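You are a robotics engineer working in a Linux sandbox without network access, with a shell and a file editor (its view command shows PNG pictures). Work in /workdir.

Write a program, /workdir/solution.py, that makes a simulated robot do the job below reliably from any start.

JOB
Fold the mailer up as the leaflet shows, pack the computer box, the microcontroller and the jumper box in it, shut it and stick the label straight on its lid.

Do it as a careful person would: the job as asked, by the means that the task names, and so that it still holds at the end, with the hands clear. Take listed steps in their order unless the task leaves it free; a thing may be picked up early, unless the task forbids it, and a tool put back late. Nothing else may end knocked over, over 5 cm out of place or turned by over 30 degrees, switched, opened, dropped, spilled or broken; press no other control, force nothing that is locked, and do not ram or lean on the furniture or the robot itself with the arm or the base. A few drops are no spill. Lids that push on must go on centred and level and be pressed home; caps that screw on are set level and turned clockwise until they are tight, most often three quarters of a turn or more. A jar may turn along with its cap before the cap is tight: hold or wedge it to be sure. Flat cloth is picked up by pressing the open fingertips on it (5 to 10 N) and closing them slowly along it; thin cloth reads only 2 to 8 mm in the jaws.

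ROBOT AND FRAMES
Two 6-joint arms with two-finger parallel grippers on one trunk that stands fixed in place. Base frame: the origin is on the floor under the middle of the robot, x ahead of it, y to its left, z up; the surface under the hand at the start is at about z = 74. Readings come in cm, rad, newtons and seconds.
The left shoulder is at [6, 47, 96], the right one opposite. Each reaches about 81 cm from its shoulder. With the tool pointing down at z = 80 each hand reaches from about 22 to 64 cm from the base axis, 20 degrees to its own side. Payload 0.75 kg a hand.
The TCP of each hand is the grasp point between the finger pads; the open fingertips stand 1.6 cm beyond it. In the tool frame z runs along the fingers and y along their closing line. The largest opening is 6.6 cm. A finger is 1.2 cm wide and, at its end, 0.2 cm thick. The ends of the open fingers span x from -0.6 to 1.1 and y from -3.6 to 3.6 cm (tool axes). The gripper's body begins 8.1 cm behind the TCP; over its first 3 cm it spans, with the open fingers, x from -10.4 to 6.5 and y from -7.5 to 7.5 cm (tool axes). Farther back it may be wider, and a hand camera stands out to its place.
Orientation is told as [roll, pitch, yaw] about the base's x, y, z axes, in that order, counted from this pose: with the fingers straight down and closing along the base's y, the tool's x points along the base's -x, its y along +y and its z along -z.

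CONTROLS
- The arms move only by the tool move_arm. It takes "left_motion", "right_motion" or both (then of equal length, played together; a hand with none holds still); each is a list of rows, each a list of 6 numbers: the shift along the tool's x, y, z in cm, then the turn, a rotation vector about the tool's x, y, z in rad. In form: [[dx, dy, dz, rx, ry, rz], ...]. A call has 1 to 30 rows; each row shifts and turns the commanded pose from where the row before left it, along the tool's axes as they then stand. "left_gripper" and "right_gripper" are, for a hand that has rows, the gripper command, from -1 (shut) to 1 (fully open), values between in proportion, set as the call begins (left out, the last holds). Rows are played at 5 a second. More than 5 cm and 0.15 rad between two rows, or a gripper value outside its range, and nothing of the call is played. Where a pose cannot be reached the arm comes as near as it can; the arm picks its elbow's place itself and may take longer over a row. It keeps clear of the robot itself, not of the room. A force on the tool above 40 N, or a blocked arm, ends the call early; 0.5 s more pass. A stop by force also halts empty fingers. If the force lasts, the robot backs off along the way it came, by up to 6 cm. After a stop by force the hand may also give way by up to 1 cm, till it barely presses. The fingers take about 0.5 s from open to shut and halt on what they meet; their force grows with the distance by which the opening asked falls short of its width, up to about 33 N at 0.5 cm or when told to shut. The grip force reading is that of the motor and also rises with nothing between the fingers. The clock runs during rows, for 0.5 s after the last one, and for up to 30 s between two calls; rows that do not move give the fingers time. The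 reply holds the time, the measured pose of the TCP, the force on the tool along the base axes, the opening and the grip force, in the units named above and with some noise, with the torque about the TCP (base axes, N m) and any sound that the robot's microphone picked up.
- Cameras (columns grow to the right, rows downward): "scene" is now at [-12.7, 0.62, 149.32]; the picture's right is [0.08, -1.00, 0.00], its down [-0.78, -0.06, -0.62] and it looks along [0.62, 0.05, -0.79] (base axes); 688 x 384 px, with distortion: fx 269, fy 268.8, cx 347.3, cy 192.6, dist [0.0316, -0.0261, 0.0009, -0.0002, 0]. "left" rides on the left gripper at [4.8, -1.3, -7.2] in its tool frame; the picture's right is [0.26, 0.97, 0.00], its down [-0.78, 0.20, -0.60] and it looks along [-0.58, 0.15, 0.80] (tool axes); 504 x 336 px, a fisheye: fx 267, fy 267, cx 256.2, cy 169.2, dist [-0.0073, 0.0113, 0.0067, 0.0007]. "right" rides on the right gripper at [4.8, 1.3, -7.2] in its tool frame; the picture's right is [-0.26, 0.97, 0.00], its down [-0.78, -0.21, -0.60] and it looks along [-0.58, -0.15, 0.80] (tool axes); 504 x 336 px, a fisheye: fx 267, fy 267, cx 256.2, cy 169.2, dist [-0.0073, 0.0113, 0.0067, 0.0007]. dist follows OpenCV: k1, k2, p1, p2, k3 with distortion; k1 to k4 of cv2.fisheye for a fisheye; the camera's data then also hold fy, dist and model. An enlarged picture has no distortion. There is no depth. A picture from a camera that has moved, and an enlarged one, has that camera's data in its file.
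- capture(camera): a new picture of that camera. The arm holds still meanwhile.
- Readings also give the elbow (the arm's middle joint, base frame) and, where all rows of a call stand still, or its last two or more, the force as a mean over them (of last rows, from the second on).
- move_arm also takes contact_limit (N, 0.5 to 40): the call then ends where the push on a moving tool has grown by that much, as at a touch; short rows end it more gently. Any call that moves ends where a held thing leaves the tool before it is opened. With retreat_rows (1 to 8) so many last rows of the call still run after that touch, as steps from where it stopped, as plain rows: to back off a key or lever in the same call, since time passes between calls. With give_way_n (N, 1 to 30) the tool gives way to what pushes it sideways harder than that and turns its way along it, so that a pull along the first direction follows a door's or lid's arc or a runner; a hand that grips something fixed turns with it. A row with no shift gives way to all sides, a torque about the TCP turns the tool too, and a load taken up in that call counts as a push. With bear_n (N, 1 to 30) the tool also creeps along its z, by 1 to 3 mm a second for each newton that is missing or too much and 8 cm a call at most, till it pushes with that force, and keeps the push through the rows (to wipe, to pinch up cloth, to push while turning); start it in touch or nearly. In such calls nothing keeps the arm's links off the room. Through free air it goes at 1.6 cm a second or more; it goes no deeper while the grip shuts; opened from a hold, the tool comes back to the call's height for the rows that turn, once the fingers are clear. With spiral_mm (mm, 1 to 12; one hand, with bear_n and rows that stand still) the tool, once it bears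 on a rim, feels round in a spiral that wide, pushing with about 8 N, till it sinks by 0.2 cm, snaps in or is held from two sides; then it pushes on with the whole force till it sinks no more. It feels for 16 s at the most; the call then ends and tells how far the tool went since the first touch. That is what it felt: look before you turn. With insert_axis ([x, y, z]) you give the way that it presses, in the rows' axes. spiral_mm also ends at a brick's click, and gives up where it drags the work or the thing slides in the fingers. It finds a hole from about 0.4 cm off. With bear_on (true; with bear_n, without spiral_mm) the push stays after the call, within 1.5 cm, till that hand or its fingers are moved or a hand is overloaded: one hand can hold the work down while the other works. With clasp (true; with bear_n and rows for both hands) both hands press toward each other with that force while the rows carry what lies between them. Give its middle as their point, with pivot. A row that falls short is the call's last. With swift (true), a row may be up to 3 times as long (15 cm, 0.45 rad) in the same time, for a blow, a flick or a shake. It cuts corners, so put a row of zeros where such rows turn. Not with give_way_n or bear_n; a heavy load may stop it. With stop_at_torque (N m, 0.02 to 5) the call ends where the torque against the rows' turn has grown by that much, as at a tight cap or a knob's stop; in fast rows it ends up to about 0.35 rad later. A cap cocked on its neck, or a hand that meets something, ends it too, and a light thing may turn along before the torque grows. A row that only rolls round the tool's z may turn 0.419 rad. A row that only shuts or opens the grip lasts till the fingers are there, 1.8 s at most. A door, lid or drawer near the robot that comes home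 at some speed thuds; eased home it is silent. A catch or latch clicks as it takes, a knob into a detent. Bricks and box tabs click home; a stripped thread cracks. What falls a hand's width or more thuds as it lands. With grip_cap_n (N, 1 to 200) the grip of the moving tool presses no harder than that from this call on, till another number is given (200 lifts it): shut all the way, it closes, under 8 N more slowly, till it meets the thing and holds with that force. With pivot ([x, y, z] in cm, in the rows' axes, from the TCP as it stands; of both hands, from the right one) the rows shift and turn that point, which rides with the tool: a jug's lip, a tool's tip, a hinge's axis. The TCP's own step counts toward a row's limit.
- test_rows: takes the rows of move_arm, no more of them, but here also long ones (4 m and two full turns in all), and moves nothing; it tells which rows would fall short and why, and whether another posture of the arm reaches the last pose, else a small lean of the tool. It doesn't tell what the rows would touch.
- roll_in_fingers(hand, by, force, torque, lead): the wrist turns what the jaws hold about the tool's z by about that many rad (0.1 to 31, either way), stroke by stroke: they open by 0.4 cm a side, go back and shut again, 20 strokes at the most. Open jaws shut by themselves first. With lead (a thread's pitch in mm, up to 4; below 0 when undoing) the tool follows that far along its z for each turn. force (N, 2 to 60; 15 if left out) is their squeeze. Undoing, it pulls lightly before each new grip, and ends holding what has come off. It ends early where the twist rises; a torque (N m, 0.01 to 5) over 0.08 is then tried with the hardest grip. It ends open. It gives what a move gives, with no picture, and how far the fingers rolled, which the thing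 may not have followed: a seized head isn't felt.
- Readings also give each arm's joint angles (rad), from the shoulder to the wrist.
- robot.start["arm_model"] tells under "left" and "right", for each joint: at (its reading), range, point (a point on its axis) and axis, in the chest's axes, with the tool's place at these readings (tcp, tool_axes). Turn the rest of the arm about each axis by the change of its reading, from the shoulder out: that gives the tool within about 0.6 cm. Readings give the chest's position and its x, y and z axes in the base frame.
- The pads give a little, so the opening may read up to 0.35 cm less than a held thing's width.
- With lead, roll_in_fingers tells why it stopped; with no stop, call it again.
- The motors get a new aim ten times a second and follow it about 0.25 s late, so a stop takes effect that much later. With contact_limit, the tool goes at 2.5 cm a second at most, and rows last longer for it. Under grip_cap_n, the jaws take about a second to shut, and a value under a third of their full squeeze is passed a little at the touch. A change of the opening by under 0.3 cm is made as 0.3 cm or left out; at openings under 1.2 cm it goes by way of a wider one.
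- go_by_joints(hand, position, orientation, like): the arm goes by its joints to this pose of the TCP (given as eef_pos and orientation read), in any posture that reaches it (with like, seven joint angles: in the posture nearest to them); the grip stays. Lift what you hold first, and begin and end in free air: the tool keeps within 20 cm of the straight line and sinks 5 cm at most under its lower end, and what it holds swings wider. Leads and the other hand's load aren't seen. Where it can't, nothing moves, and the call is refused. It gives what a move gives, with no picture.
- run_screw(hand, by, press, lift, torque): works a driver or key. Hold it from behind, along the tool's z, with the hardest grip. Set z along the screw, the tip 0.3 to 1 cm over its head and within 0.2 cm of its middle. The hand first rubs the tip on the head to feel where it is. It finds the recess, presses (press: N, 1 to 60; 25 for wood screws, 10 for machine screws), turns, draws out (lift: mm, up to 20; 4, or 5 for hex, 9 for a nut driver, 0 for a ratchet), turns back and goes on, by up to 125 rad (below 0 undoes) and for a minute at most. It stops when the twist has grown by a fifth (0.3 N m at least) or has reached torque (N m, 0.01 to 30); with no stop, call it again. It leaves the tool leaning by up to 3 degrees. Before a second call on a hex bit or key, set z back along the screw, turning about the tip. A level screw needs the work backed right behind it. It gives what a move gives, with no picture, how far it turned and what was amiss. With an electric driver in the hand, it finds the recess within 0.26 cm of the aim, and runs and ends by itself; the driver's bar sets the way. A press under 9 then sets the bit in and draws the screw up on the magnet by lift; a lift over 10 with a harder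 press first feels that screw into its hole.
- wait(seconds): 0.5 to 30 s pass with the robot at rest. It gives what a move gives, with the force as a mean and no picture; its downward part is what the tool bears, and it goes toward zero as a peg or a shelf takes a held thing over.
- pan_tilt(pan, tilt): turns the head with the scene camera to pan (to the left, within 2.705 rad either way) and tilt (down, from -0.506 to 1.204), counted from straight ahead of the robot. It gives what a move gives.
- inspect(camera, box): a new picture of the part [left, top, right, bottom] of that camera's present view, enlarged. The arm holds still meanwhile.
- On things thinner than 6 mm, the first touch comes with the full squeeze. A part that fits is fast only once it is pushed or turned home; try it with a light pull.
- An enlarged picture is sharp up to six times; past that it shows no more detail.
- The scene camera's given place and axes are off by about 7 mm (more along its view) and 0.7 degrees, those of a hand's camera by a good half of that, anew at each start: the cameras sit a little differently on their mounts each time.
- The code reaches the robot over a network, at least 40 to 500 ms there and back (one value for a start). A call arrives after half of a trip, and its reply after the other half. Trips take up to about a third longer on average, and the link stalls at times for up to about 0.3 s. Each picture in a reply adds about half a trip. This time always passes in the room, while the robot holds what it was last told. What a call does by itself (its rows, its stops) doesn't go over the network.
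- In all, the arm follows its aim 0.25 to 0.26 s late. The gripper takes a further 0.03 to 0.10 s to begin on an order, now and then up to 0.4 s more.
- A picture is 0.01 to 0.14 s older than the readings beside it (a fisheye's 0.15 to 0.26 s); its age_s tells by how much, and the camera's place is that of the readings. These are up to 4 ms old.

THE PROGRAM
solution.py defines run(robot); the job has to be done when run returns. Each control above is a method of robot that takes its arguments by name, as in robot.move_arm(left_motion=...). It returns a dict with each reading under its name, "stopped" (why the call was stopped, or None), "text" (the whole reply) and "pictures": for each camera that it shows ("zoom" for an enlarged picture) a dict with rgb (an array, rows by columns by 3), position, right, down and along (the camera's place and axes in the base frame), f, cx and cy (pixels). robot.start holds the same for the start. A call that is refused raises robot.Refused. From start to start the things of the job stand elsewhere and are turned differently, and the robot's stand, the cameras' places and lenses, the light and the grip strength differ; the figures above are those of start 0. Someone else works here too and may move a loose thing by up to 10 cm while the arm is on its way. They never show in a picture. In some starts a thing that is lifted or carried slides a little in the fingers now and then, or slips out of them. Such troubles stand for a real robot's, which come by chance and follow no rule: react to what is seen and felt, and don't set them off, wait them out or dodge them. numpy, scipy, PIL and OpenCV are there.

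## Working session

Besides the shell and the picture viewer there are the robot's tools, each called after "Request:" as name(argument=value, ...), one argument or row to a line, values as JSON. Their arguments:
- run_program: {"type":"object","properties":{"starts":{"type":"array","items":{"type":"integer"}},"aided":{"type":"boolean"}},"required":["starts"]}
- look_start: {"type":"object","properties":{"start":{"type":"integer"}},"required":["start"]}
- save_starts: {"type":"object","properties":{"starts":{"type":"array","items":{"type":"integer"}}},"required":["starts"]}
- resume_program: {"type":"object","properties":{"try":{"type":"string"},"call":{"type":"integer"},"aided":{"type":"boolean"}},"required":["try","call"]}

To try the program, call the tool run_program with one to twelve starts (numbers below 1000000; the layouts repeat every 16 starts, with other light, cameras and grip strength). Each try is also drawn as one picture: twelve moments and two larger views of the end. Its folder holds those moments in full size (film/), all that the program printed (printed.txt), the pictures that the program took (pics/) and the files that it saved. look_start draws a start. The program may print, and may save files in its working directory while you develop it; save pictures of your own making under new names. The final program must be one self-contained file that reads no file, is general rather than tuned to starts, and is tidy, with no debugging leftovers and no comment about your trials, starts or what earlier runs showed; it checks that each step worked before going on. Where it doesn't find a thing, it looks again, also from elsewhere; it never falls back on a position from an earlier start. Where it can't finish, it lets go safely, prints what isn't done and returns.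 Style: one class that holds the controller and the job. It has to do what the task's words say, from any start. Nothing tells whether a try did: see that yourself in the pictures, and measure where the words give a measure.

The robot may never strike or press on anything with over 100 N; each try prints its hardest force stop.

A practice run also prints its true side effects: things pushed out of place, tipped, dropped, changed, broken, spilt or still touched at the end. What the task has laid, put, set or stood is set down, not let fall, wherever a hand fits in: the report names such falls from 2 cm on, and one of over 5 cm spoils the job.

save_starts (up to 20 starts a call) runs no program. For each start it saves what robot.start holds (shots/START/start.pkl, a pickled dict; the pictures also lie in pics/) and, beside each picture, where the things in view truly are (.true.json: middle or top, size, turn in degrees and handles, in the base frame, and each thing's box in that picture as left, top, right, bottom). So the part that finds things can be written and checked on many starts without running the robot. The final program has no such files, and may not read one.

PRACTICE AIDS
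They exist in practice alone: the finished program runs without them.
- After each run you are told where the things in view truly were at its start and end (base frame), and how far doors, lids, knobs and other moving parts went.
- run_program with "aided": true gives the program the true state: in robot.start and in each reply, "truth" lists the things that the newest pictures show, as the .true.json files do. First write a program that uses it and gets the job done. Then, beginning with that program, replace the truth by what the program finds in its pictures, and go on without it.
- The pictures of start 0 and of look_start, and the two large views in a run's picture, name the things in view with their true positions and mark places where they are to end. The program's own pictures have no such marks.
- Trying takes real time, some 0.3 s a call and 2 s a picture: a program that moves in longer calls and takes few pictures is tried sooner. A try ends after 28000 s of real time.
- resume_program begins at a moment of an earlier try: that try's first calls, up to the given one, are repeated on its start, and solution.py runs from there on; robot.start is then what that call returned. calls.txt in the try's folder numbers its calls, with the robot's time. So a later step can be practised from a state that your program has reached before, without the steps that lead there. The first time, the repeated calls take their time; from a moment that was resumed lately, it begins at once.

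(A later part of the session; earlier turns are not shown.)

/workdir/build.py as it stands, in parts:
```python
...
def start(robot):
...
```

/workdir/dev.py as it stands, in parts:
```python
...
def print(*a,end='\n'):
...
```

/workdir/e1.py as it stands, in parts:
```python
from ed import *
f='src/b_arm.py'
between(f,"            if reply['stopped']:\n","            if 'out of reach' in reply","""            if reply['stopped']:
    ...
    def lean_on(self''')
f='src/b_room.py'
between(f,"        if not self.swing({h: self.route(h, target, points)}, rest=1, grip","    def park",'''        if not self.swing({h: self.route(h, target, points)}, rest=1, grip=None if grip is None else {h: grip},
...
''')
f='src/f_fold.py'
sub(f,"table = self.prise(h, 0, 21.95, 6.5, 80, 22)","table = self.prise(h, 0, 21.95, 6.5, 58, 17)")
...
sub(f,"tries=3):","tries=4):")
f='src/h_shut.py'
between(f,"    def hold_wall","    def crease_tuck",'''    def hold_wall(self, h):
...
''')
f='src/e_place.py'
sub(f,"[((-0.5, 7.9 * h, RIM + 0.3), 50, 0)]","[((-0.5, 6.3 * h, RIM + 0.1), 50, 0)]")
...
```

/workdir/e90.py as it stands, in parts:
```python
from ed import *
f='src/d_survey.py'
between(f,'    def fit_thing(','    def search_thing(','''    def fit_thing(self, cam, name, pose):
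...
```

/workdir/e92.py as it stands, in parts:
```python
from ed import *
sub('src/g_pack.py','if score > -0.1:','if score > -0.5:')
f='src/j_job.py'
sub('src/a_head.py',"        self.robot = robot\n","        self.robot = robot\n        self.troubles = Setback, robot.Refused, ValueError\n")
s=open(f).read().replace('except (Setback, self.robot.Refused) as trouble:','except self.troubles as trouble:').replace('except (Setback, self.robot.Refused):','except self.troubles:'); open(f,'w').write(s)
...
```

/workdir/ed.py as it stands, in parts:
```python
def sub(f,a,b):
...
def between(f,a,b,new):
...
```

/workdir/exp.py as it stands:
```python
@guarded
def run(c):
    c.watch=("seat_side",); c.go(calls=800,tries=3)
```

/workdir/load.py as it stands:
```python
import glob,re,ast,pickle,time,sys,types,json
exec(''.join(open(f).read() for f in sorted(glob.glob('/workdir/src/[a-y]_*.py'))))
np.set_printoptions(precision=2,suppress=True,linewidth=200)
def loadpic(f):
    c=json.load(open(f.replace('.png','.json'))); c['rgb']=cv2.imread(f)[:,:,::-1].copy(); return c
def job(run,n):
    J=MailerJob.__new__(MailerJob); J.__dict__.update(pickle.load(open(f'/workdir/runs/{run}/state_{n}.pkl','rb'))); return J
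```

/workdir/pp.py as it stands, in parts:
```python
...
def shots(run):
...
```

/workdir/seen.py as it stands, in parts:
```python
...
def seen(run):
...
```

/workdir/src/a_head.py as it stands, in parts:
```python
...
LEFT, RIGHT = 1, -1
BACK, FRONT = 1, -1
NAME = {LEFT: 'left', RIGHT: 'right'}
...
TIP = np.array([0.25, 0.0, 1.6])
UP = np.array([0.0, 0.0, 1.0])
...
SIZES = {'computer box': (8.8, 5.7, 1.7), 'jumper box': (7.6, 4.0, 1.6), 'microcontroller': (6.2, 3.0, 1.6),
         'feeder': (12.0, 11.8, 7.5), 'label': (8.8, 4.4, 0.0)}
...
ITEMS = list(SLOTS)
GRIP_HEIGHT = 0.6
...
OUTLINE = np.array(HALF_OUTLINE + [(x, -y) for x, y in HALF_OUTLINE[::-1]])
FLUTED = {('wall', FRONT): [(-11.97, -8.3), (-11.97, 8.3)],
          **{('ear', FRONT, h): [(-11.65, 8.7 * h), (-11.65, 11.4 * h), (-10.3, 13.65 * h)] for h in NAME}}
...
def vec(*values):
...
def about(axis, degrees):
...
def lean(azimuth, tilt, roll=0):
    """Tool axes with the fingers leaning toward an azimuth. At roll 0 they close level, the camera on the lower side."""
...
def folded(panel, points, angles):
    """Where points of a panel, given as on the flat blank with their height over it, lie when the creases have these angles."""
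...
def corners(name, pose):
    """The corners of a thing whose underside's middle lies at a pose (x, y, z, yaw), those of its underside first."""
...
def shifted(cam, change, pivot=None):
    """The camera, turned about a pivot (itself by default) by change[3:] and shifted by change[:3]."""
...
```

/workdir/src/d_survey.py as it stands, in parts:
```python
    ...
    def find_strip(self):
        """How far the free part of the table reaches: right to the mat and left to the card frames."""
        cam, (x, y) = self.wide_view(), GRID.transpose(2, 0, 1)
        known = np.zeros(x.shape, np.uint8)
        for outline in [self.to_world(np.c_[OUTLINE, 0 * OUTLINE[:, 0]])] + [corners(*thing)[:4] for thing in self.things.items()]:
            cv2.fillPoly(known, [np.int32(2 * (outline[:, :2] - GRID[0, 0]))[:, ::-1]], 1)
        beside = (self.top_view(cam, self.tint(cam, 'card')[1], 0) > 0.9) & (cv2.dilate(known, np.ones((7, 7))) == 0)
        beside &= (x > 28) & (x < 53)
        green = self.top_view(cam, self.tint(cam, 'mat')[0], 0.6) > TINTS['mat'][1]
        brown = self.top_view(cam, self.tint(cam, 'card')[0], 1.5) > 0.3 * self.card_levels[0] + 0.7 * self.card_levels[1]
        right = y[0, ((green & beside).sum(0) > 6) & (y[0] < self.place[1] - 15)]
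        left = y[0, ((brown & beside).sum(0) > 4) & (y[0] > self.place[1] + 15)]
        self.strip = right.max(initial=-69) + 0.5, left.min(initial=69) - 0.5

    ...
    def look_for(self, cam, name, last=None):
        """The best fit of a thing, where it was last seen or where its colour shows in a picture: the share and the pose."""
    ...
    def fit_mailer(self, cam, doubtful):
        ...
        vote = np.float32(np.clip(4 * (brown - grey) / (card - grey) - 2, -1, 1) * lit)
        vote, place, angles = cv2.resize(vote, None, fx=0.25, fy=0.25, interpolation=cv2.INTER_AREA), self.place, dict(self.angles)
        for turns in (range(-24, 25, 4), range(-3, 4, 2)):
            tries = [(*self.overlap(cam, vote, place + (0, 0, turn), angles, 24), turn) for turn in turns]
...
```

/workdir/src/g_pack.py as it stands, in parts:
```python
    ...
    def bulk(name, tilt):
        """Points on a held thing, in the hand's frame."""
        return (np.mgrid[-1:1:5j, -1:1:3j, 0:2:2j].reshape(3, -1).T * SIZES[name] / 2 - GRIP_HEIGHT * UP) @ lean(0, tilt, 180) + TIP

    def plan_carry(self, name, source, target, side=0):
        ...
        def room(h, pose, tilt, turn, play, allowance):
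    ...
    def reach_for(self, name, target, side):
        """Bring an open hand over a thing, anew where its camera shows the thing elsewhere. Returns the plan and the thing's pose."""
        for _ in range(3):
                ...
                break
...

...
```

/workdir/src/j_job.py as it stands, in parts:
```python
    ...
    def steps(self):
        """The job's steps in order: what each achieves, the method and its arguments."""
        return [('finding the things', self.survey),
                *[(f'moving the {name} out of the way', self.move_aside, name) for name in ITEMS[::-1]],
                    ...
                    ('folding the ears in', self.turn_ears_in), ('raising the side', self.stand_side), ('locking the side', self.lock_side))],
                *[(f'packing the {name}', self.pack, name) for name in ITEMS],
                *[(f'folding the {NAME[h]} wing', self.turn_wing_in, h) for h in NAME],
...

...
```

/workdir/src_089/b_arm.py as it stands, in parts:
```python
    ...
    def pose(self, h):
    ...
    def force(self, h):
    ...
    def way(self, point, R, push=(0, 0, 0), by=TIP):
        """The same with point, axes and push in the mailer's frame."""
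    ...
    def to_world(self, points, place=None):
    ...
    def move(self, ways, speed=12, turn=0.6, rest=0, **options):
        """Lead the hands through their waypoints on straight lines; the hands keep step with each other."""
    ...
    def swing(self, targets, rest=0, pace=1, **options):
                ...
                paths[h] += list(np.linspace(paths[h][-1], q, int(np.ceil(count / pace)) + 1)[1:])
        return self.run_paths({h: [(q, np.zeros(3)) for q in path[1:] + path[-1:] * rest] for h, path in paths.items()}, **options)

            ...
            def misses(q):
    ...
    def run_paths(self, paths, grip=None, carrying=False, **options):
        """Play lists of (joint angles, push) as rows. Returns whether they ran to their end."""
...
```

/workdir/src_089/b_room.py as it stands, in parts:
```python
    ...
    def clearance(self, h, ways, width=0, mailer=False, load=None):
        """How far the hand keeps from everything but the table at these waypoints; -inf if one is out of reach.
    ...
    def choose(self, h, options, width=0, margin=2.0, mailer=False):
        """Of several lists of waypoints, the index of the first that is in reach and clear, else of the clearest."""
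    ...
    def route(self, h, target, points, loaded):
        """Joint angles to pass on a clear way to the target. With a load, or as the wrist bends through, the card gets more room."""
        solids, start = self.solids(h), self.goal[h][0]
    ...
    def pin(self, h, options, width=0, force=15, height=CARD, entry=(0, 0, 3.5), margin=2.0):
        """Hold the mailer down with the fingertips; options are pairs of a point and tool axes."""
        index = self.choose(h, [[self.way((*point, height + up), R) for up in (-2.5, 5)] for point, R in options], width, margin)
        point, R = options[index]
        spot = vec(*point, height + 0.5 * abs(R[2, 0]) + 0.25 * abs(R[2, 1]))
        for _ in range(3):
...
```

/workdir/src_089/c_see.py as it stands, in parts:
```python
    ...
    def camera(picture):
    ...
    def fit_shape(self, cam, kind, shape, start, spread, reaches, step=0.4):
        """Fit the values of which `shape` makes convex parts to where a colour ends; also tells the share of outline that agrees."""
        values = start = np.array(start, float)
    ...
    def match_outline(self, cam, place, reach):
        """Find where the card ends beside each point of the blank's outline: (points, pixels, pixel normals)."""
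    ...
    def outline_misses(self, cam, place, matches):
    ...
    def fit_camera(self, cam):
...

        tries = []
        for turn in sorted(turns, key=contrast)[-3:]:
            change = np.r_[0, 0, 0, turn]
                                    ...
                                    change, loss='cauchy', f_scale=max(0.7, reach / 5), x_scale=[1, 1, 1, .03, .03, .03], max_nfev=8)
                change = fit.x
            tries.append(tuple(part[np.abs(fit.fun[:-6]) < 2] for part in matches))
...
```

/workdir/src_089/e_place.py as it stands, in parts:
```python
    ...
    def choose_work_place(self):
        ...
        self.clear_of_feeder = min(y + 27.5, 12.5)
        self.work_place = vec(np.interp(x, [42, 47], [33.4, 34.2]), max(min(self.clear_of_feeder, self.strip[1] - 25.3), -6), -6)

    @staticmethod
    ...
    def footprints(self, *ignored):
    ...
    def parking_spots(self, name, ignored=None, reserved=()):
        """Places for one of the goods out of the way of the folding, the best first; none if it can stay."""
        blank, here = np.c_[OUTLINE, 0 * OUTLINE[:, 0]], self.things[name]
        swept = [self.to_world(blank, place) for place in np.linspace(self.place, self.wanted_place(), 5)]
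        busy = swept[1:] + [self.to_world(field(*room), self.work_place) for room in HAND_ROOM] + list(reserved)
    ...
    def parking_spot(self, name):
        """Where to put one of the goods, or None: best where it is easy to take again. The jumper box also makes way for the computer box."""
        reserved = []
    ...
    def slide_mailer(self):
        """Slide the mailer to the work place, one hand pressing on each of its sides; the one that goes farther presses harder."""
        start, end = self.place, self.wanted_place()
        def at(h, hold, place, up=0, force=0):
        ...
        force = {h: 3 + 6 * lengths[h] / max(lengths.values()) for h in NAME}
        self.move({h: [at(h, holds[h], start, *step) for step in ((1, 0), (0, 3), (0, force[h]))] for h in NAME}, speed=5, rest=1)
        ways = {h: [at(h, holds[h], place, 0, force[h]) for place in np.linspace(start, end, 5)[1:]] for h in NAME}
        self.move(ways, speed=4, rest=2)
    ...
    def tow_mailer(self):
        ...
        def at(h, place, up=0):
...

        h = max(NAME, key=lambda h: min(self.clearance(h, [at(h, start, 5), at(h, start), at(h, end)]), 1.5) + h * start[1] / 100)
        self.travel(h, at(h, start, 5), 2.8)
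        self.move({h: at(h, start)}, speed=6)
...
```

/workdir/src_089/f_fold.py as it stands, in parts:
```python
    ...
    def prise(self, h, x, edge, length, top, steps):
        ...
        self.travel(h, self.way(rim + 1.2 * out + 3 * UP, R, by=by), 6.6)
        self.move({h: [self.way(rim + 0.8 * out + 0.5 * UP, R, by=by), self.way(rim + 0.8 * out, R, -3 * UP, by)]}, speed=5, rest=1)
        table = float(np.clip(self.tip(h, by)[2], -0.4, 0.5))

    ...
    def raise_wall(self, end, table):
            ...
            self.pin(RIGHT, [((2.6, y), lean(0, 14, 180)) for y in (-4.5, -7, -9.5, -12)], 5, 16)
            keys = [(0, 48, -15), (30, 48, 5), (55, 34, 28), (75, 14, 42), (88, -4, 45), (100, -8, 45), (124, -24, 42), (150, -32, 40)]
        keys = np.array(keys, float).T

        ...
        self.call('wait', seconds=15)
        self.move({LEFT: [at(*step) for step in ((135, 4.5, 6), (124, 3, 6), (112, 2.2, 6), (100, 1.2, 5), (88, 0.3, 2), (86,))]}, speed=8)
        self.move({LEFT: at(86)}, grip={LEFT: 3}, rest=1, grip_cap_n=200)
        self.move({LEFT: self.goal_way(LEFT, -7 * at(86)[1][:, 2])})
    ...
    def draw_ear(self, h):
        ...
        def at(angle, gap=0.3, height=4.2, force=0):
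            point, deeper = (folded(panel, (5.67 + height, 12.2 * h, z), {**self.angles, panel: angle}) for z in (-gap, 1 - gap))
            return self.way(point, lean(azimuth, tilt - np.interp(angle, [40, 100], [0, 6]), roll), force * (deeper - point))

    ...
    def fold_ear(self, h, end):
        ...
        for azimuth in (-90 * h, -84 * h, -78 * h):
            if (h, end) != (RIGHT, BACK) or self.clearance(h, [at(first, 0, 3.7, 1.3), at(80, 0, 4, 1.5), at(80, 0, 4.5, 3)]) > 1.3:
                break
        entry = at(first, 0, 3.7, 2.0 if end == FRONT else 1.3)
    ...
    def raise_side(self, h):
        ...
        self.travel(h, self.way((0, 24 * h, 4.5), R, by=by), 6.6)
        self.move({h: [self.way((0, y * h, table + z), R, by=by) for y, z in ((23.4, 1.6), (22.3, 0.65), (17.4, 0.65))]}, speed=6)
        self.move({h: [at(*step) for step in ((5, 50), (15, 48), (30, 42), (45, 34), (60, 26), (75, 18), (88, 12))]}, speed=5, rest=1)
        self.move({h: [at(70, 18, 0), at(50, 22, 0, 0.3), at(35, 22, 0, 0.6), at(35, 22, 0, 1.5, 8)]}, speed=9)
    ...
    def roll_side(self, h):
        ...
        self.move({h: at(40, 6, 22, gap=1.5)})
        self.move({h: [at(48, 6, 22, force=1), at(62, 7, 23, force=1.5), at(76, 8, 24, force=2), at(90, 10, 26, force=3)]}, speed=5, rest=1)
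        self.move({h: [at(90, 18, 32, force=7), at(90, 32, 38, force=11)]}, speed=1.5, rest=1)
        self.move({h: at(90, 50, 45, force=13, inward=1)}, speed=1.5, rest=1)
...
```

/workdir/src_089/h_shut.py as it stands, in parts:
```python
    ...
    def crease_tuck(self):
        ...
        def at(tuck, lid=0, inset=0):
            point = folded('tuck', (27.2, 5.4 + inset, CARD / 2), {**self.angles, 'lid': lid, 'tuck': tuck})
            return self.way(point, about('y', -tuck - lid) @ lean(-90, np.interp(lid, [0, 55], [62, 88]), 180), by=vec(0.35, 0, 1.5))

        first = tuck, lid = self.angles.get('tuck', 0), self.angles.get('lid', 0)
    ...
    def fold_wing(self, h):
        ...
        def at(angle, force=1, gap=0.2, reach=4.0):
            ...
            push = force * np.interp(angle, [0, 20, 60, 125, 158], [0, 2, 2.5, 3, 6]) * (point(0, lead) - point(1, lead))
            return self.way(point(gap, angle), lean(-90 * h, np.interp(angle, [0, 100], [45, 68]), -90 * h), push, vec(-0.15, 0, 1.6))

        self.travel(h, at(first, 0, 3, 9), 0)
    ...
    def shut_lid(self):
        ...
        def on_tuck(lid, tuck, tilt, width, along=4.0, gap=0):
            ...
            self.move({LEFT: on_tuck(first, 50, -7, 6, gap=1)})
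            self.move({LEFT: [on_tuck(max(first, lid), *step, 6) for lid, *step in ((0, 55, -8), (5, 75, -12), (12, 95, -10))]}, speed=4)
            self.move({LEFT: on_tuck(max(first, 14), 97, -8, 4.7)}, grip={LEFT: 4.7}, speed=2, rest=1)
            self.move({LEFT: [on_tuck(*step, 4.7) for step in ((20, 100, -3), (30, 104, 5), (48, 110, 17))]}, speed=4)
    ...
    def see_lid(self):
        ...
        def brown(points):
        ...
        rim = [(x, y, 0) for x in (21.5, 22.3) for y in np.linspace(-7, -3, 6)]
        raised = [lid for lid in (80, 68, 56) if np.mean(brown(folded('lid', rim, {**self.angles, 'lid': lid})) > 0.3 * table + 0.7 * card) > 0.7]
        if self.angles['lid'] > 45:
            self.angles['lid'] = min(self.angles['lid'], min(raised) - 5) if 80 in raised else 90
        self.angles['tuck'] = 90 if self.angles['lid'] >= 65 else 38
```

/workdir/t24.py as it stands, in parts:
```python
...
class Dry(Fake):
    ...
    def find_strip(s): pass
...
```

```bash
cd /workdir && cat > e93.py <<'E'
from ed import *
f='src/b_arm.py'
sub(f,"        return self.run_paths({h: [(q, np.zeros(3)) for q in path[1:] + path[-1:] * rest] for h, path in paths.items()}, **options)",
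"        steps = {h: [(q, np.zeros(3)) for q in path[1:] + path[-1:] * rest] for h, path in paths.items()}\n        return self.run_paths(steps, **options)")
f='src/b_room.py'
sub(f,"Joint angles to pass on a clear way to the target. With a load, or as the wrist bends through, the card gets more room.","Joint angles to pass on a clear way to the target; the card gets more room from a load or a wrist that flips.")
sub(f,"""        index = self.choose(h, [[self.way((*point, height + up), R) for up in (-2.5, 5)] for point, R in options], width, margin)
        point, R = options[index]
""","""        strokes = [[self.way((*point, height + up), R) for up in (-2.5, 5)] for point, R in options]
        point, R = options[self.choose(h, strokes, width, margin)]
""")
f='src/c_see.py'
sub(f,"Fit the values of which `shape` makes convex parts to where a colour ends; also tells the share of outline that agrees.","Fit the values of which `shape` makes convex parts to where a colour ends; also gives the share that agrees.")
between(f,"        tries = []\n        for turn in sorted(turns","                change = fit.x",'''        def misses(change):
            return np.r_[self.outline_misses(shifted(cam, change), self.place, matches), change[:3] / 2, change[3:] * 7]

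        tries = []
        for turn in sorted(turns, key=contrast)[-3:]:
            change = np.r_[0, 0, 0, turn]
            for reach in (20, 10, 5, 3):
                matches = self.match_outline(shifted(cam, change), self.place, reach)
                fit = least_squares(misses, change, loss='cauchy', f_scale=max(0.7, reach / 5),
                                    x_scale=[1, 1, 1, 0.03, 0.03, 0.03], max_nfev=8)
''')
f='src/d_survey.py'
sub(f,"for outline in [self.to_world(np.c_[OUTLINE, 0 * OUTLINE[:, 0]])] + [corners(*thing)[:4] for thing in self.things.items()]:","for outline in [self.to_world(BLANK)] + self.footprints():")
sub(f,"        vote, place, angles = cv2.resize(vote, None, fx=0.25, fy=0.25, interpolation=cv2.INTER_AREA), self.place, dict(self.angles)\n","        vote = cv2.resize(vote, None, fx=0.25, fy=0.25, interpolation=cv2.INTER_AREA)\n        place, angles = self.place, dict(self.angles)\n")
sub('src/a_head.py',"FLUTED = {","BLANK = np.c_[OUTLINE, np.zeros(len(OUTLINE))]\nFLUTED = {")
f='src/e_place.py'
sub(f,"""        blank, here = np.c_[OUTLINE, 0 * OUTLINE[:, 0]], self.things[name]
        swept = [self.to_world(blank, place)""","""        here = self.things[name]
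        swept = [self.to_world(BLANK, place)""")
sub(f,"        self.work_place = vec(np.interp(x, [42, 47], [33.4, 34.2]), max(min(self.clear_of_feeder, self.strip[1] - 25.3), -6), -6)\n",
"        across = max(min(self.clear_of_feeder, self.strip[1] - 25.3), -6)\n        self.work_place = vec(np.interp(x, [42, 47], [33.4, 34.2]), across, -6)\n")
sub(f,'"""Where to put one of the goods, or None: best where it is easy to take again. The jumper box also makes way for the computer box."""','"""Where to put one of the goods, best where it is easy to take again, or None.\n\n        The jumper box also makes way for the computer box."""')
sub(f,"Slide the mailer to the work place, one hand pressing on each of its sides; the one that goes farther presses harder.","Slide the mailer to the work place with a hand on each of its sides; the one that goes farther presses harder.")
sub(f,"        self.move({h: [at(h, holds[h], start, *step) for step in ((1, 0), (0, 3), (0, force[h]))] for h in NAME}, speed=5, rest=1)\n",
"        landing = {h: [at(h, holds[h], start, *step) for step in ((1, 0), (0, 3), (0, force[h]))] for h in NAME}\n        self.move(landing, speed=5, rest=1)\n")
sub(f,"        h = max(NAME, key=lambda h: min(self.clearance(h, [at(h, start, 5), at(h, start), at(h, end)]), 1.5) + h * start[1] / 100)\n",
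"        room = {h: min(self.clearance(h, [at(h, start, 5), at(h, start), at(h, end)]), 1.5) for h in NAME}\n        h = max(NAME, key=lambda h: room[h] + h * start[1] / 100)\n")
f='src/f_fold.py'
sub(f,"        self.move({h: [self.way(rim + 0.8 * out + 0.5 * UP, R, by=by), self.way(rim + 0.8 * out, R, -3 * UP, by)]}, speed=5, rest=1)\n",
"        beside = rim + 0.8 * out\n        self.move({h: [self.way(beside + 0.5 * UP, R, by=by), self.way(beside, R, -3 * UP, by)]}, speed=5, rest=1)\n")
sub(f,"(88, -4, 45), (100, -8, 45), (124, -24, 42), (150, -32, 40)]","(88, -4, 45), (100, -8, 45), (124, -24, 42),\n                    (150, -32, 40)]")
sub(f,"        self.move({LEFT: [at(*step) for step in ((135, 4.5, 6), (124, 3, 6), (112, 2.2, 6), (100, 1.2, 5), (88, 0.3, 2), (86,))]}, speed=8)\n",
"        self.move({LEFT: [at(135, 4.5, 6), at(124, 3, 6), at(112, 2.2, 6), at(100, 1.2, 5), at(88, 0.3, 2), at(86)]}, speed=8)\n")
sub(f,"            point, deeper = (folded(panel, (5.67 + height, 12.2 * h, z), {**self.angles, panel: angle}) for z in (-gap, 1 - gap))\n",
"            angles = {**self.angles, panel: angle}\n            point, deeper = (folded(panel, (5.67 + height, 12.2 * h, z), angles) for z in (-gap, 1 - gap))\n")
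sub(f,"            if (h, end) != (RIGHT, BACK) or self.clearance(h, [at(first, 0, 3.7, 1.3), at(80, 0, 4, 1.5), at(80, 0, 4.5, 3)]) > 1.3:\n",
"            widest = [at(first, 0, 3.7, 1.3), at(80, 0, 4, 1.5), at(80, 0, 4.5, 3)]\n            if (h, end) != (RIGHT, BACK) or self.clearance(h, widest) > 1.3:\n")
sub(f,"        self.move({h: [self.way((0, y * h, table + z), R, by=by) for y, z in ((23.4, 1.6), (22.3, 0.65), (17.4, 0.65))]}, speed=6)\n",
"        under = [self.way((0, y * h, table + z), R, by=by) for y, z in ((23.4, 1.6), (22.3, 0.65), (17.4, 0.65))]\n        self.move({h: under}, speed=6)\n")
sub(f,"[at(*step) for step in ((5, 50), (15, 48), (30, 42), (45, 34), (60, 26), (75, 18), (88, 12))]}","[at(5, 50), at(15, 48), at(30, 42), at(45, 34), at(60, 26), at(75, 18), at(88, 12)]}")
sub(f,"at(90, 10, 26, force=3)]}, speed=5, rest=1)","at(90, 10, 26, force=3)]},\n                  speed=5, rest=1)")
f='src/g_pack.py'
sub(f,"        return (np.mgrid[-1:1:5j, -1:1:3j, 0:2:2j].reshape(3, -1).T * SIZES[name] / 2 - GRIP_HEIGHT * UP) @ lean(0, tilt, 180) + TIP\n",
"        points = np.mgrid[-1:1:5j, -1:1:3j, 0:2:2j].reshape(3, -1).T * SIZES[name] / 2\n        return (points - GRIP_HEIGHT * UP) @ lean(0, tilt, 180) + TIP\n")
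sub(f,"Bring an open hand over a thing, anew where its camera shows the thing elsewhere. Returns the plan and the thing's pose.","Bring an open hand over a thing, anew if its camera shows it elsewhere. Returns the plan and the thing's pose.")
f='src/h_shut.py'
sub(f,"            return self.way(point, about('y', -tuck - lid) @ lean(-90, np.interp(lid, [0, 55], [62, 88]), 180), by=vec(0.35, 0, 1.5))\n",
"            R = about('y', -tuck - lid) @ lean(-90, np.interp(lid, [0, 55], [62, 88]), 180)\n            return self.way(point, R, by=vec(0.35, 0, 1.5))\n")
sub(f,"            return self.way(point(gap, angle), lean(-90 * h, np.interp(angle, [0, 100], [45, 68]), -90 * h), push, vec(-0.15, 0, 1.6))\n",
"            R = lean(-90 * h, np.interp(angle, [0, 100], [45, 68]), -90 * h)\n            return self.way(point(gap, angle), R, push, vec(-0.15, 0, 1.6))\n")
sub(f,"            self.move({LEFT: [on_tuck(max(first, lid), *step, 6) for lid, *step in ((0, 55, -8), (5, 75, -12), (12, 95, -10))]}, speed=4)\n",
"            bending = [on_tuck(max(first, lid), *step, 6) for lid, *step in ((0, 55, -8), (5, 75, -12), (12, 95, -10))]\n            self.move({LEFT: bending}, speed=4)\n")
sub(f,"        raised = [lid for lid in (80, 68, 56) if np.mean(brown(folded('lid', rim, {**self.angles, 'lid': lid})) > 0.3 * table + 0.7 * card) > 0.7]\n",
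"        raised = [lid for lid in (80, 68, 56)\n                  if np.mean(brown(folded('lid', rim, {**self.angles, 'lid': lid})) > 0.3 * table + 0.7 * card) > 0.7]\n")
f='src/j_job.py'
between(f,"        return [('finding the things'","                *[(f'packing the","""        sides = ('folding the ears in', self.turn_ears_in), ('raising the side', self.stand_side), ('locking it', self.lock_side)
        return [('finding the things', self.survey),
                *[(f'moving the {name} out of the way', self.move_aside, name) for name in ITEMS[::-1]],
                ('standing the back wall up', self.stand_wall, BACK), ('standing the front wall up', self.stand_wall, FRONT),
                *[(f'{what} on the {NAME[h]}', step, h) for h in NAME for what, step in sides],
""")
sub(f,"""        sides = ('folding the ears in', self.turn_ears_in), ('raising the side', self.stand_side), ('locking it', self.lock_side)
""","""        sides = [('folding the ears in', self.turn_ears_in), ('raising the side', self.stand_side),
                 ('locking the side', self.lock_side)]
""")
E
python3 e93.py && python3 build.py final && python3 -c "import solution" && awk 'length>128{print FILENAME":"FNR": "$0}' src/*.py; cat t24.py
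```

```text
# dry run of the whole job with ideal arms and perfect sight
from fake import *
from t8 import setup
from multiprocessing import Pool
class Dry(Fake):
    robot=types.SimpleNamespace(Refused=ZeroDivisionError)
    def calibrate(s): pass
    def find(s,name): s.things[name]=s.true[name]; return s.true[name]
    def find_strip(s): pass
    def locate(s,d=None):
        for p in d or {}: s.angles.setdefault(p,0)
    def settle(s,d=None,slack=1):
        s.place=s.place+s.rng.uniform(-1,1,3)*vec(.6,.6,2)*(s.n>0)
        super().settle(d,slack)
    def hand_view(s,h): return None
    def fit_thing(s,cam,name,pose): return pose
    def is_packed(s,n): return n in s.inside
    def see_held_label(s): return True
    def label_is_on(s): return True
    def see_lid(s): s.travel(LEFT, s.way((0, 20, 11), lean(-90, 28, 0)), 6.6)
    def fit_shape(s,cam,kind,shape,start,*a): return start,0.5
    def choose(s,h,options,*a,**k):
        i=super().choose(h,options,*a,**k)
        if 'hold_wall' in s.where()+'<'+sys._getframe(2).f_code.co_name: s.notes.append(f'reach: hold_wall option {i}')
        return i
    def carry(s,name,target,side=0,height=8,entry=0):
        s.held=SIZES[name][1]-0.1; super().carry(name,target,side,height,entry); s.held=0.3; s.true[name]=target
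        if height==8: s.inside.add(name)
    def drag_clear(s,name,target,side):
        plan=s.plan_drag(name,target,side); src=s.things[name]; s.notes.append(f'reach: drag {name} from {src.round(1)} mailer {s.place.round(1)} label {s.things["label"].round(1)} plan {plan and (plan[0],(plan[1][3][0]-plan[1][2][0]).round(1))}')
        super().drag_clear(name,target,side); s.true[name]=src+np.r_[plan[1][3][0]-plan[1][2][0],0]
    def move_aside(s,name):
        a=s.true[name]; super().move_aside(name); s.notes.append(f'reach: park {name} {a[[0,1,3]].round(1)} -> {s.true[name][[0,1,3]].round(1)}')
    def persist(s,step,*a):
        try: step(*a)
        except Setback as e: s.notes.append(f'SETBACK {step.__name__} {a} {e}')
def one(i):
    c=Dry(); c.rng=np.random.default_rng(i); c.packed=set(); c.offset={h:c.rng.normal(0,1,6)*[.01,.01,.01,.04,.03,.05] for h in NAME}; T=setup(c,i%16); c.true=dict(c.things); c.angles={}; c.inside=set(); c.table={}; c.lim=1.0
    m=T['mailer']; c.place=vec(*m['centre'][:2],(m['yaw']+270)%360-180); L=c.things['label']; c.strip=(L[1]-8,L[1]+51)
    t=time.time(); c.run(); return f'{i}: calls {c.n} rows {c.rows} {time.time()-t:.0f}s\n   '+'\n   '.join(dict.fromkeys(n for n in c.notes if 'SETBACK' in n or 'reach' in n or 'jump' in n or re.search(r"'(feeder|label)', (-|0\.[0-7])",n) and 'label:' not in n and 'peel' not in n or min([float(v) for v in re.findall(r", (-?\d+\.\d)\)",n)])<-0.75))
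if __name__=='__main__':
    with Pool(2) as p: print(*p.map(one,map(int,sys.argv[1:])),sep='\n')
```

```bash
cd /workdir && sed -i 's/    def fit_thing(s,cam,name,pose): return pose/    troubles=(Setback,)\n    def fit_thing(s,cam,name,pose): return 1,pose\n    def look_for(s,cam,name,last=None): return 1,last/' t24.py && OMP_NUM_THREADS=1 timeout 400 python3 t24.py 8 3 2>&1 | cut -c1-170 | tail -40
cat > t64.py <<'E'
# vision regression on a saved start: survey parts that need no motion
from seen import *
run='089_start88'; J=job(run,373)
d=[d for d in seen(run) if d['kind']=='thing' and d['n']==386][0]
from pp import shots
m=shots(run)
wide=shifted(J.camera(loadpic(m[385])),J.scene_error); zoom=shifted(J.camera(loadpic(m[386])),J.scene_error)
J.scene_view=lambda *a: zoom
print(J.look_for(wide,'computer box',J.things['computer box']), J.look_for(wide,'computer box'))
d=[d for d in seen(run) if d['kind']=='thing' and d['n']==388][0]
print(J.look_for(dict(d['cam'],rgb=loadpic(d['pic'])['rgb'],maps={}),'computer box',d['pose']))
J=job(run,40); J.wide_view=lambda: shifted(J.camera(loadpic(m[38])),J.scene_error); print(m[38]); J.find_strip(); print(J.strip)
E
OMP_NUM_THREADS=1 python3 t64.py
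```

```text
The job is done.
The job is done.
8: calls 364 rows 2946 40s
   reach: park jumper box [ 61.5  22.4 -94. ] -> [ 61.5  22.4 -94. ]
   reach: park microcontroller [ 25.2 -29.3  91. ] -> [ 26.2 -31.3 264. ]
   reach: park computer box [ 47.9  13.7 -77. ] -> [ 51.9  15.7 -77. ]
   prise:1134<lift_ear:1143 h1 [('deck', -1.2)]
   prise:1135<lift_ear:1143 h1 [('deck', -0.8)]
   fold_ear:1239<turn_ears_in:1745 h-1 [('label', -0.3), ('feeder', 0.5)]
   raise_side:1255<stand_side:1757 h-1 [('label', 0.5)]
   reach: hold_wall option 1
3: calls 344 rows 2754 37s
   reach: park jumper box [ 62.8  24.2 -38. ] -> [ 62.8  24.2 -38. ]
   reach: park microcontroller [ 29.3 -25.9   1. ] -> [ 29.3 -25.9   1. ]
   reach: park computer box [ 49.2  21.6 -86. ] -> [ 52.7  21.6 -86. ]
   reach: hold_wall option 0
(np.float64(0.7698412698412699), array([ 51.75,  16.07,  74.  , -75.99])) (np.float64(0.5952380952380952), array([52.97, 17.94, 74.  , 14.49]))
(np.float64(0.9916666666666667), array([ 51.74,  16.12,  74.  , 104.25]))
runs/089_start88/pics/042_scene.png
(np.float64(-35.5), np.float64(24.0))
```

```bash
cd /workdir && python3 build.py final && cp -r src src_090 && wc -l solution.py && tail -4 solution.py
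```

```text
1857 solution.py


def run(robot):
    MailerJob(robot).run()
```

Request:
run_program(
  starts=[96,97,98,99,100,101,102,103,104,105,106,107],
)

```text
start 96: the program ran to its end; ended at 1422 s after 597 calls; force stops 1, the hardest at 40 N; side effects: none; picture: runs/090_start96/film.png
truly, at the start (base frame, cm): mailer middle [29.5, -3.5, 74.1], turned -97.0 degrees; computer box middle [44.5, 16.0, 74.8], turned -68.0 degrees; mailer inside top [29.9, -3.5, 74.3], turned -97.0 degrees; microcontroller middle [28.0, -30.5, 74.8], turned -17.0 degrees; jumper box middle [59.0, 16.9, 74.8], turned -118.0 degrees; label middle [41.2, -26.2, 81.6], turned -89.0 degrees; label feeder middle [47.3, -26.2, 77.7], turned -89.0 degrees; mailer right lid wing middle [45.6, -15.7, 74.1], turned to 0.0 degrees (shut 90.0, open 0.0); mailer right back ear middle [36.8, -15.5, 74.1], turned to 0.0 degrees (shut 90.0, open 0.0); mailer right wall top middle [27.6, -18.9, 74.1], turned to 0.0 degrees (shut 90.0, open 0.0); mailer right inner wall middle [27.2, -22.3, 74.1], turned to 0.0 degrees (shut 90.0, open 0.0); mailer right outer wall middle [28.0, -15.4, 74.1], turned to -0.0 degrees (shut 90.0, open 0.0); scorched cell middle [47.0, -40.0, 75.9], turned -90.0 degrees; mailer lid middle [46.9, -5.7, 74.1], turned to -0.0 degrees (shut 90.0, open 0.0); mailer back wall middle [38.3, -4.6, 74.1], turned to -0.0 degrees (shut 90.0, open 0.0); mailer left wall top middle [31.5, 11.9, 74.1], turned to 0.0 degrees (shut 90.0, open 0.0)
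truly, at the end (base frame, cm): mailer middle [32.8, 1.1, 74.1], turned -97.0 degrees; label middle [32.3, -0.9, 80.4], turned -97.0 degrees; white frame sheet middle [33.5, 32.0, 75.4], turned -92.0 degrees; sheet rest middle [39.0, 32.0, 74.6], turned -90.0 degrees; brown spacer sheet middle [44.5, 32.0, 75.4], turned -91.0 degrees; brass thumb nut middle [28.5, 44.2, 75.4], turned 90.0 degrees; label feeder middle [47.2, -26.1, 77.7], turned -90.0 degrees; red thumb nut middle [37.5, -47.8, 79.3], turned -90.0 degrees; mailer left wall top middle [33.8, 9.5, 80.4], turned to 91.7 degrees (shut 90.0, open 0.0); brass thumb nut middle [28.5, 48.4, 75.4], turned 90.0 degrees; mailer right wall top middle [31.9, -7.4, 80.4], turned to 93.4 degrees (shut 90.0, open 0.0); mailer left front ear middle [30.6, 9.9, 77.2], turned to 89.5 degrees (shut 90.0, open 0.0); mailer left outer wall middle [33.8, 9.9, 77.3], turned to 89.6 degrees (shut 90.0, open 0.0); mailer left inner wall middle [33.7, 9.1, 77.3], turned to 87.7 degrees (shut 90.0, open 0.0); mailer right outer wall middle [31.8, -7.7, 77.3], turned to 89.6 degrees (shut 90.0, open 0.0); mailer left lid wing middle [33.8, 8.4, 77.9], turned to 97.2 degrees (shut 90.0, open 0.0)
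truly, parts that move: mailer right lid wing turns from 90 (shut) to 0 (open) degrees: 0 at the start, -4.5 to 163.5 on the way, 97.5 at the end; mailer right back ear turns from 90 (shut) to 0 (open) degrees: 0 at the start, -18.9 to 152 on the way, 89.5 at the end; mailer right wall top turns from 90 (shut) to 0 (open) degrees: 0 at the start, -0.4 to 100 on the way, 93.4 at the end; mailer right inner wall turns from 90 (shut) to 0 (open) degrees: 0 at the start, -0.2 to 110.8 on the way, 85.9 at the end; mailer right outer wall turns from 90 (shut) to 0 (open) degrees: -0 at the start, -1.3 to 90.5 on the way, 89.6 at the end; mailer lid turns from 90 (shut) to 0 (open) degrees: -0 at the start, -5.4 to 91.5 on the way, 91.5 at the end; mailer back wall turns from 90 (shut) to 0 (open) degrees: -0 at the start, -0.1 to 107.8 on the way, 90.9 at the end; mailer left wall top turns from 90 (shut) to 0 (open) degrees: 0 at the start, -0.2 to 98.7 on the way, 91.7 at the end
The job is done.

start 97: the program ran to its end; ended at 1078 s after 522 calls; force stops 0; side effects: none; picture: runs/090_start97/film.png
truly, at the start (base frame, cm): mailer middle [34.2, -3.4, 74.1], turned -108.0 degrees; computer box middle [50.5, 10.4, 74.8], turned -82.0 degrees; mailer inside top [34.6, -3.5, 74.3], turned -108.0 degrees; microcontroller middle [40.4, -33.8, 74.8], turned -27.0 degrees; jumper box middle [60.7, 13.7, 74.8], turned 8.0 degrees; label middle [48.8, -32.9, 81.6], turned -89.0 degrees; label feeder middle [54.9, -32.8, 77.7], turned -89.0 degrees; scorched cell middle [52.0, -45.0, 75.9], turned -90.0 degrees; red thumb nut middle [42.5, -52.8, 79.3], turned -90.0 degrees; mailer left outer wall middle [37.9, 8.1, 74.1], turned to 0.0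 degrees (shut 90.0, open 0.0); mailer left front ear middle [29.3, 9.7, 74.1], turned to -0.0 degrees (shut 90.0, open 0.0); mailer left wall top middle [38.9, 11.4, 74.1], turned to 0.0 degrees (shut 90.0, open 0.0); mailer left inner wall middle [40.0, 14.7, 74.1], turned to 0.0 degrees (shut 90.0, open 0.0); cell middle [52.0, -50.0, 75.9], turned -90.0 degrees; mailer front wall middle [25.9, -0.7, 74.1], turned to 0.0 degrees (shut 90.0, open 0.0); mailer left back ear middle [45.8, 4.5, 74.2], turned to 0.0 degrees (shut 90.0, open 0.0)
truly, at the end (base frame, cm): mailer middle [35.3, -0.8, 74.1], turned -94.0 degrees; label middle [35.7, -2.8, 80.5], turned -95.0 degrees; white frame sheet middle [38.5, 27.0, 75.4], turned -92.0 degrees; brass thumb nut middle [33.5, 39.2, 75.4], turned 90.0 degrees; brass thumb nut middle [33.5, 43.4, 75.4], turned 90.0 degrees; sheet rest middle [44.0, 27.0, 74.6], turned -90.0 degrees; peg strip middle [33.5, 45.5, 74.7], turned -90.0 degrees; mailer right wall top middle [34.7, -9.3, 80.4], turned to 92.9 degrees (shut 90.0, open 0.0); brass thumb nut middle [33.5, 47.6, 75.4], turned 90.0 degrees; brown spacer sheet middle [49.5, 27.0, 75.4], turned -91.0 degrees; mailer right outer wall middle [34.7, -9.7, 77.3], turned to 89.6 degrees (shut 90.0, open 0.0); mailer left wall top middle [35.9, 7.7, 80.5], turned to 85.7 degrees (shut 90.0, open 0.0); mailer right front ear middle [31.6, -9.1, 77.2], turned to 89.5 degrees (shut 90.0, open 0.0); mailer right inner wall middle [34.8, -9.0, 77.3], turned to 86.4 degrees (shut 90.0, open 0.0); oak back plate middle [43.8, 45.5, 75.6], turned -90.0 degrees; mailer right lid wing middle [34.9, -8.2, 77.9], turned to 97.7 degrees (shut 90.0, open 0.0)
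truly, parts that move: mailer left outer wall turns from 90 (shut) to 0 (open) degrees: 0 at the start, 0 to 90.6 on the way, 89.6 at the end; mailer left front ear turns from 90 (shut) to 0 (open) degrees: -0 at the start, -27.3 to 161.7 on the way, 89.5 at the end; mailer left wall top turns from 90 (shut) to 0 (open) degrees: 0 at the start, 0 to 100.4 on the way, 85.7 at the end; mailer left inner wall turns from 90 (shut) to 0 (open) degrees: 0 at the start, 0 to 109.4 on the way, 93.6 at the end; mailer front wall turns from 90 (shut) to 0 (open) degrees: 0 at the start, 0 to 111 on the way, 89.4 at the end; mailer left back ear turns from 90 (shut) to 0 (open) degrees: 0 at the start, -26.4 to 146.7 on the way, 89.5 at the end; mailer right inner wall turns from 90 (shut) to 0 (open) degrees: 0 at the start, -0.1 to 110 on the way, 86.4 at the end; mailer right wall top turns from 90 (shut) to 0 (open) degrees: 0 at the start, -0.3 to 100.2 on the way, 92.9 at the end
The job is done.

start 98: the program ran to its end; ended at 1125 s after 515 calls; force stops 0; side effects: none; picture: runs/090_start98/film.png
truly, at the start (base frame, cm): mailer middle [32.1, 2.5, 74.1], turned -82.0 degrees; computer box middle [44.6, 26.9, 74.8], turned -83.0 degrees; mailer inside top [32.5, 2.5, 74.3], turned -82.0 degrees; microcontroller middle [23.3, -20.9, 74.8], turned 33.0 degrees; jumper box middle [55.4, 31.6, 74.8], turned -22.0 degrees; label middle [42.2, -17.6, 81.6], turned -82.0 degrees; mailer left back ear middle [39.2, 14.5, 74.1], turned to 0.0 degrees (shut 90.0, open 0.0); mailer left wall top middle [30.0, 17.8, 74.1], turned to 0.0 degrees (shut 90.0, open 0.0); mailer left inner wall middle [29.5, 21.2, 74.1], turned to 0.0 degrees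 (shut 90.0, open 0.0); mailer left outer wall middle [30.5, 14.4, 74.1], turned to -0.0 degrees (shut 90.0, open 0.0); mailer left lid wing middle [48.0, 14.8, 74.1], turned to 0.0 degrees (shut 90.0, open 0.0); mailer left front ear middle [22.0, 12.2, 74.1], turned to -0.0 degrees (shut 90.0, open 0.0); mailer back wall middle [40.8, 3.7, 74.1], turned to -0.0 degrees (shut 90.0, open 0.0); mailer lid middle [49.4, 4.8, 74.1], turned to -0.0 degrees (shut 90.0, open 0.0); white frame sheet middle [33.5, 42.0, 75.4], turned -92.0 degrees; sheet rest middle [39.0, 42.0, 74.6], turned -90.0 degrees
truly, at the end (base frame, cm): mailer middle [33.0, 9.9, 74.1], turned -95.0 degrees; label middle [32.8, 8.2, 80.4], turned -96.0 degrees; white frame sheet middle [33.5, 42.0, 75.4], turned -92.0 degrees; red thumb nut middle [37.5, -37.8, 79.3], turned -90.0 degrees; mailer left wall top middle [33.7, 18.4, 80.5], turned to 85.8 degrees (shut 90.0, open 0.0); sheet rest middle [39.0, 42.0, 74.6], turned -90.0 degrees; mailer left outer wall middle [33.7, 18.7, 77.3], turned to 89.6 degrees (shut 90.0, open 0.0); mailer left front ear middle [30.5, 18.6, 77.2], turned to 89.5 degrees (shut 90.0, open 0.0); brown spacer sheet middle [44.5, 42.0, 75.4], turned -91.0 degrees; mailer left inner wall middle [33.7, 18.0, 77.4], turned to 93.6 degrees (shut 90.0, open 0.0); mailer left lid wing middle [33.7, 17.3, 77.9], turned to 95.5 degrees (shut 90.0, open 0.0); scorched cell middle [47.0, -30.1, 75.9], turned -90.0 degrees; label feeder middle [48.2, -16.7, 77.7], turned -82.0 degrees; battery case lid middle [37.5, -44.0, 79.7], turned -90.0 degrees; battery case middle [37.5, -44.0, 77.2], turned -90.0 degrees; brass thumb nut middle [28.5, 54.2, 75.4], turned 90.0 degrees
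truly, parts that move: mailer left back ear turns from 90 (shut) to 0 (open) degrees: 0 at the start, -27.8 to 138.6 on the way, 89.5 at the end; mailer left wall top turns from 90 (shut) to 0 (open) degrees: 0 at the start, -0.2 to 98.5 on the way, 85.8 at the end; mailer left inner wall turns from 90 (shut) to 0 (open) degrees: 0 at the start, -0.6 to 109.6 on the way, 93.6 at the end; mailer left outer wall turns from 90 (shut) to 0 (open) degrees: -0 at the start, -0 to 90.5 on the way, 89.6 at the end; mailer left lid wing turns from 90 (shut) to 0 (open) degrees: 0 at the start, 0 to 160.5 on the way, 95.5 at the end; mailer left front ear turns from 90 (shut) to 0 (open) degrees: -0 at the start, -26.9 to 156.7 on the way, 89.5 at the end; mailer back wall turns from 90 (shut) to 0 (open) degrees: -0 at the start, -0 to 144.7 on the way, 90.9 at the end; mailer lid turns from 90 (shut) to 0 (open) degrees: -0 at the start, -8.2 to 91.5 on the way, 91.5 at the end
The job is done.

start 99: the program ran to its end; ended at 1205 s after 539 calls; force stops 0; side effects: none; picture: runs/090_start99/film.png
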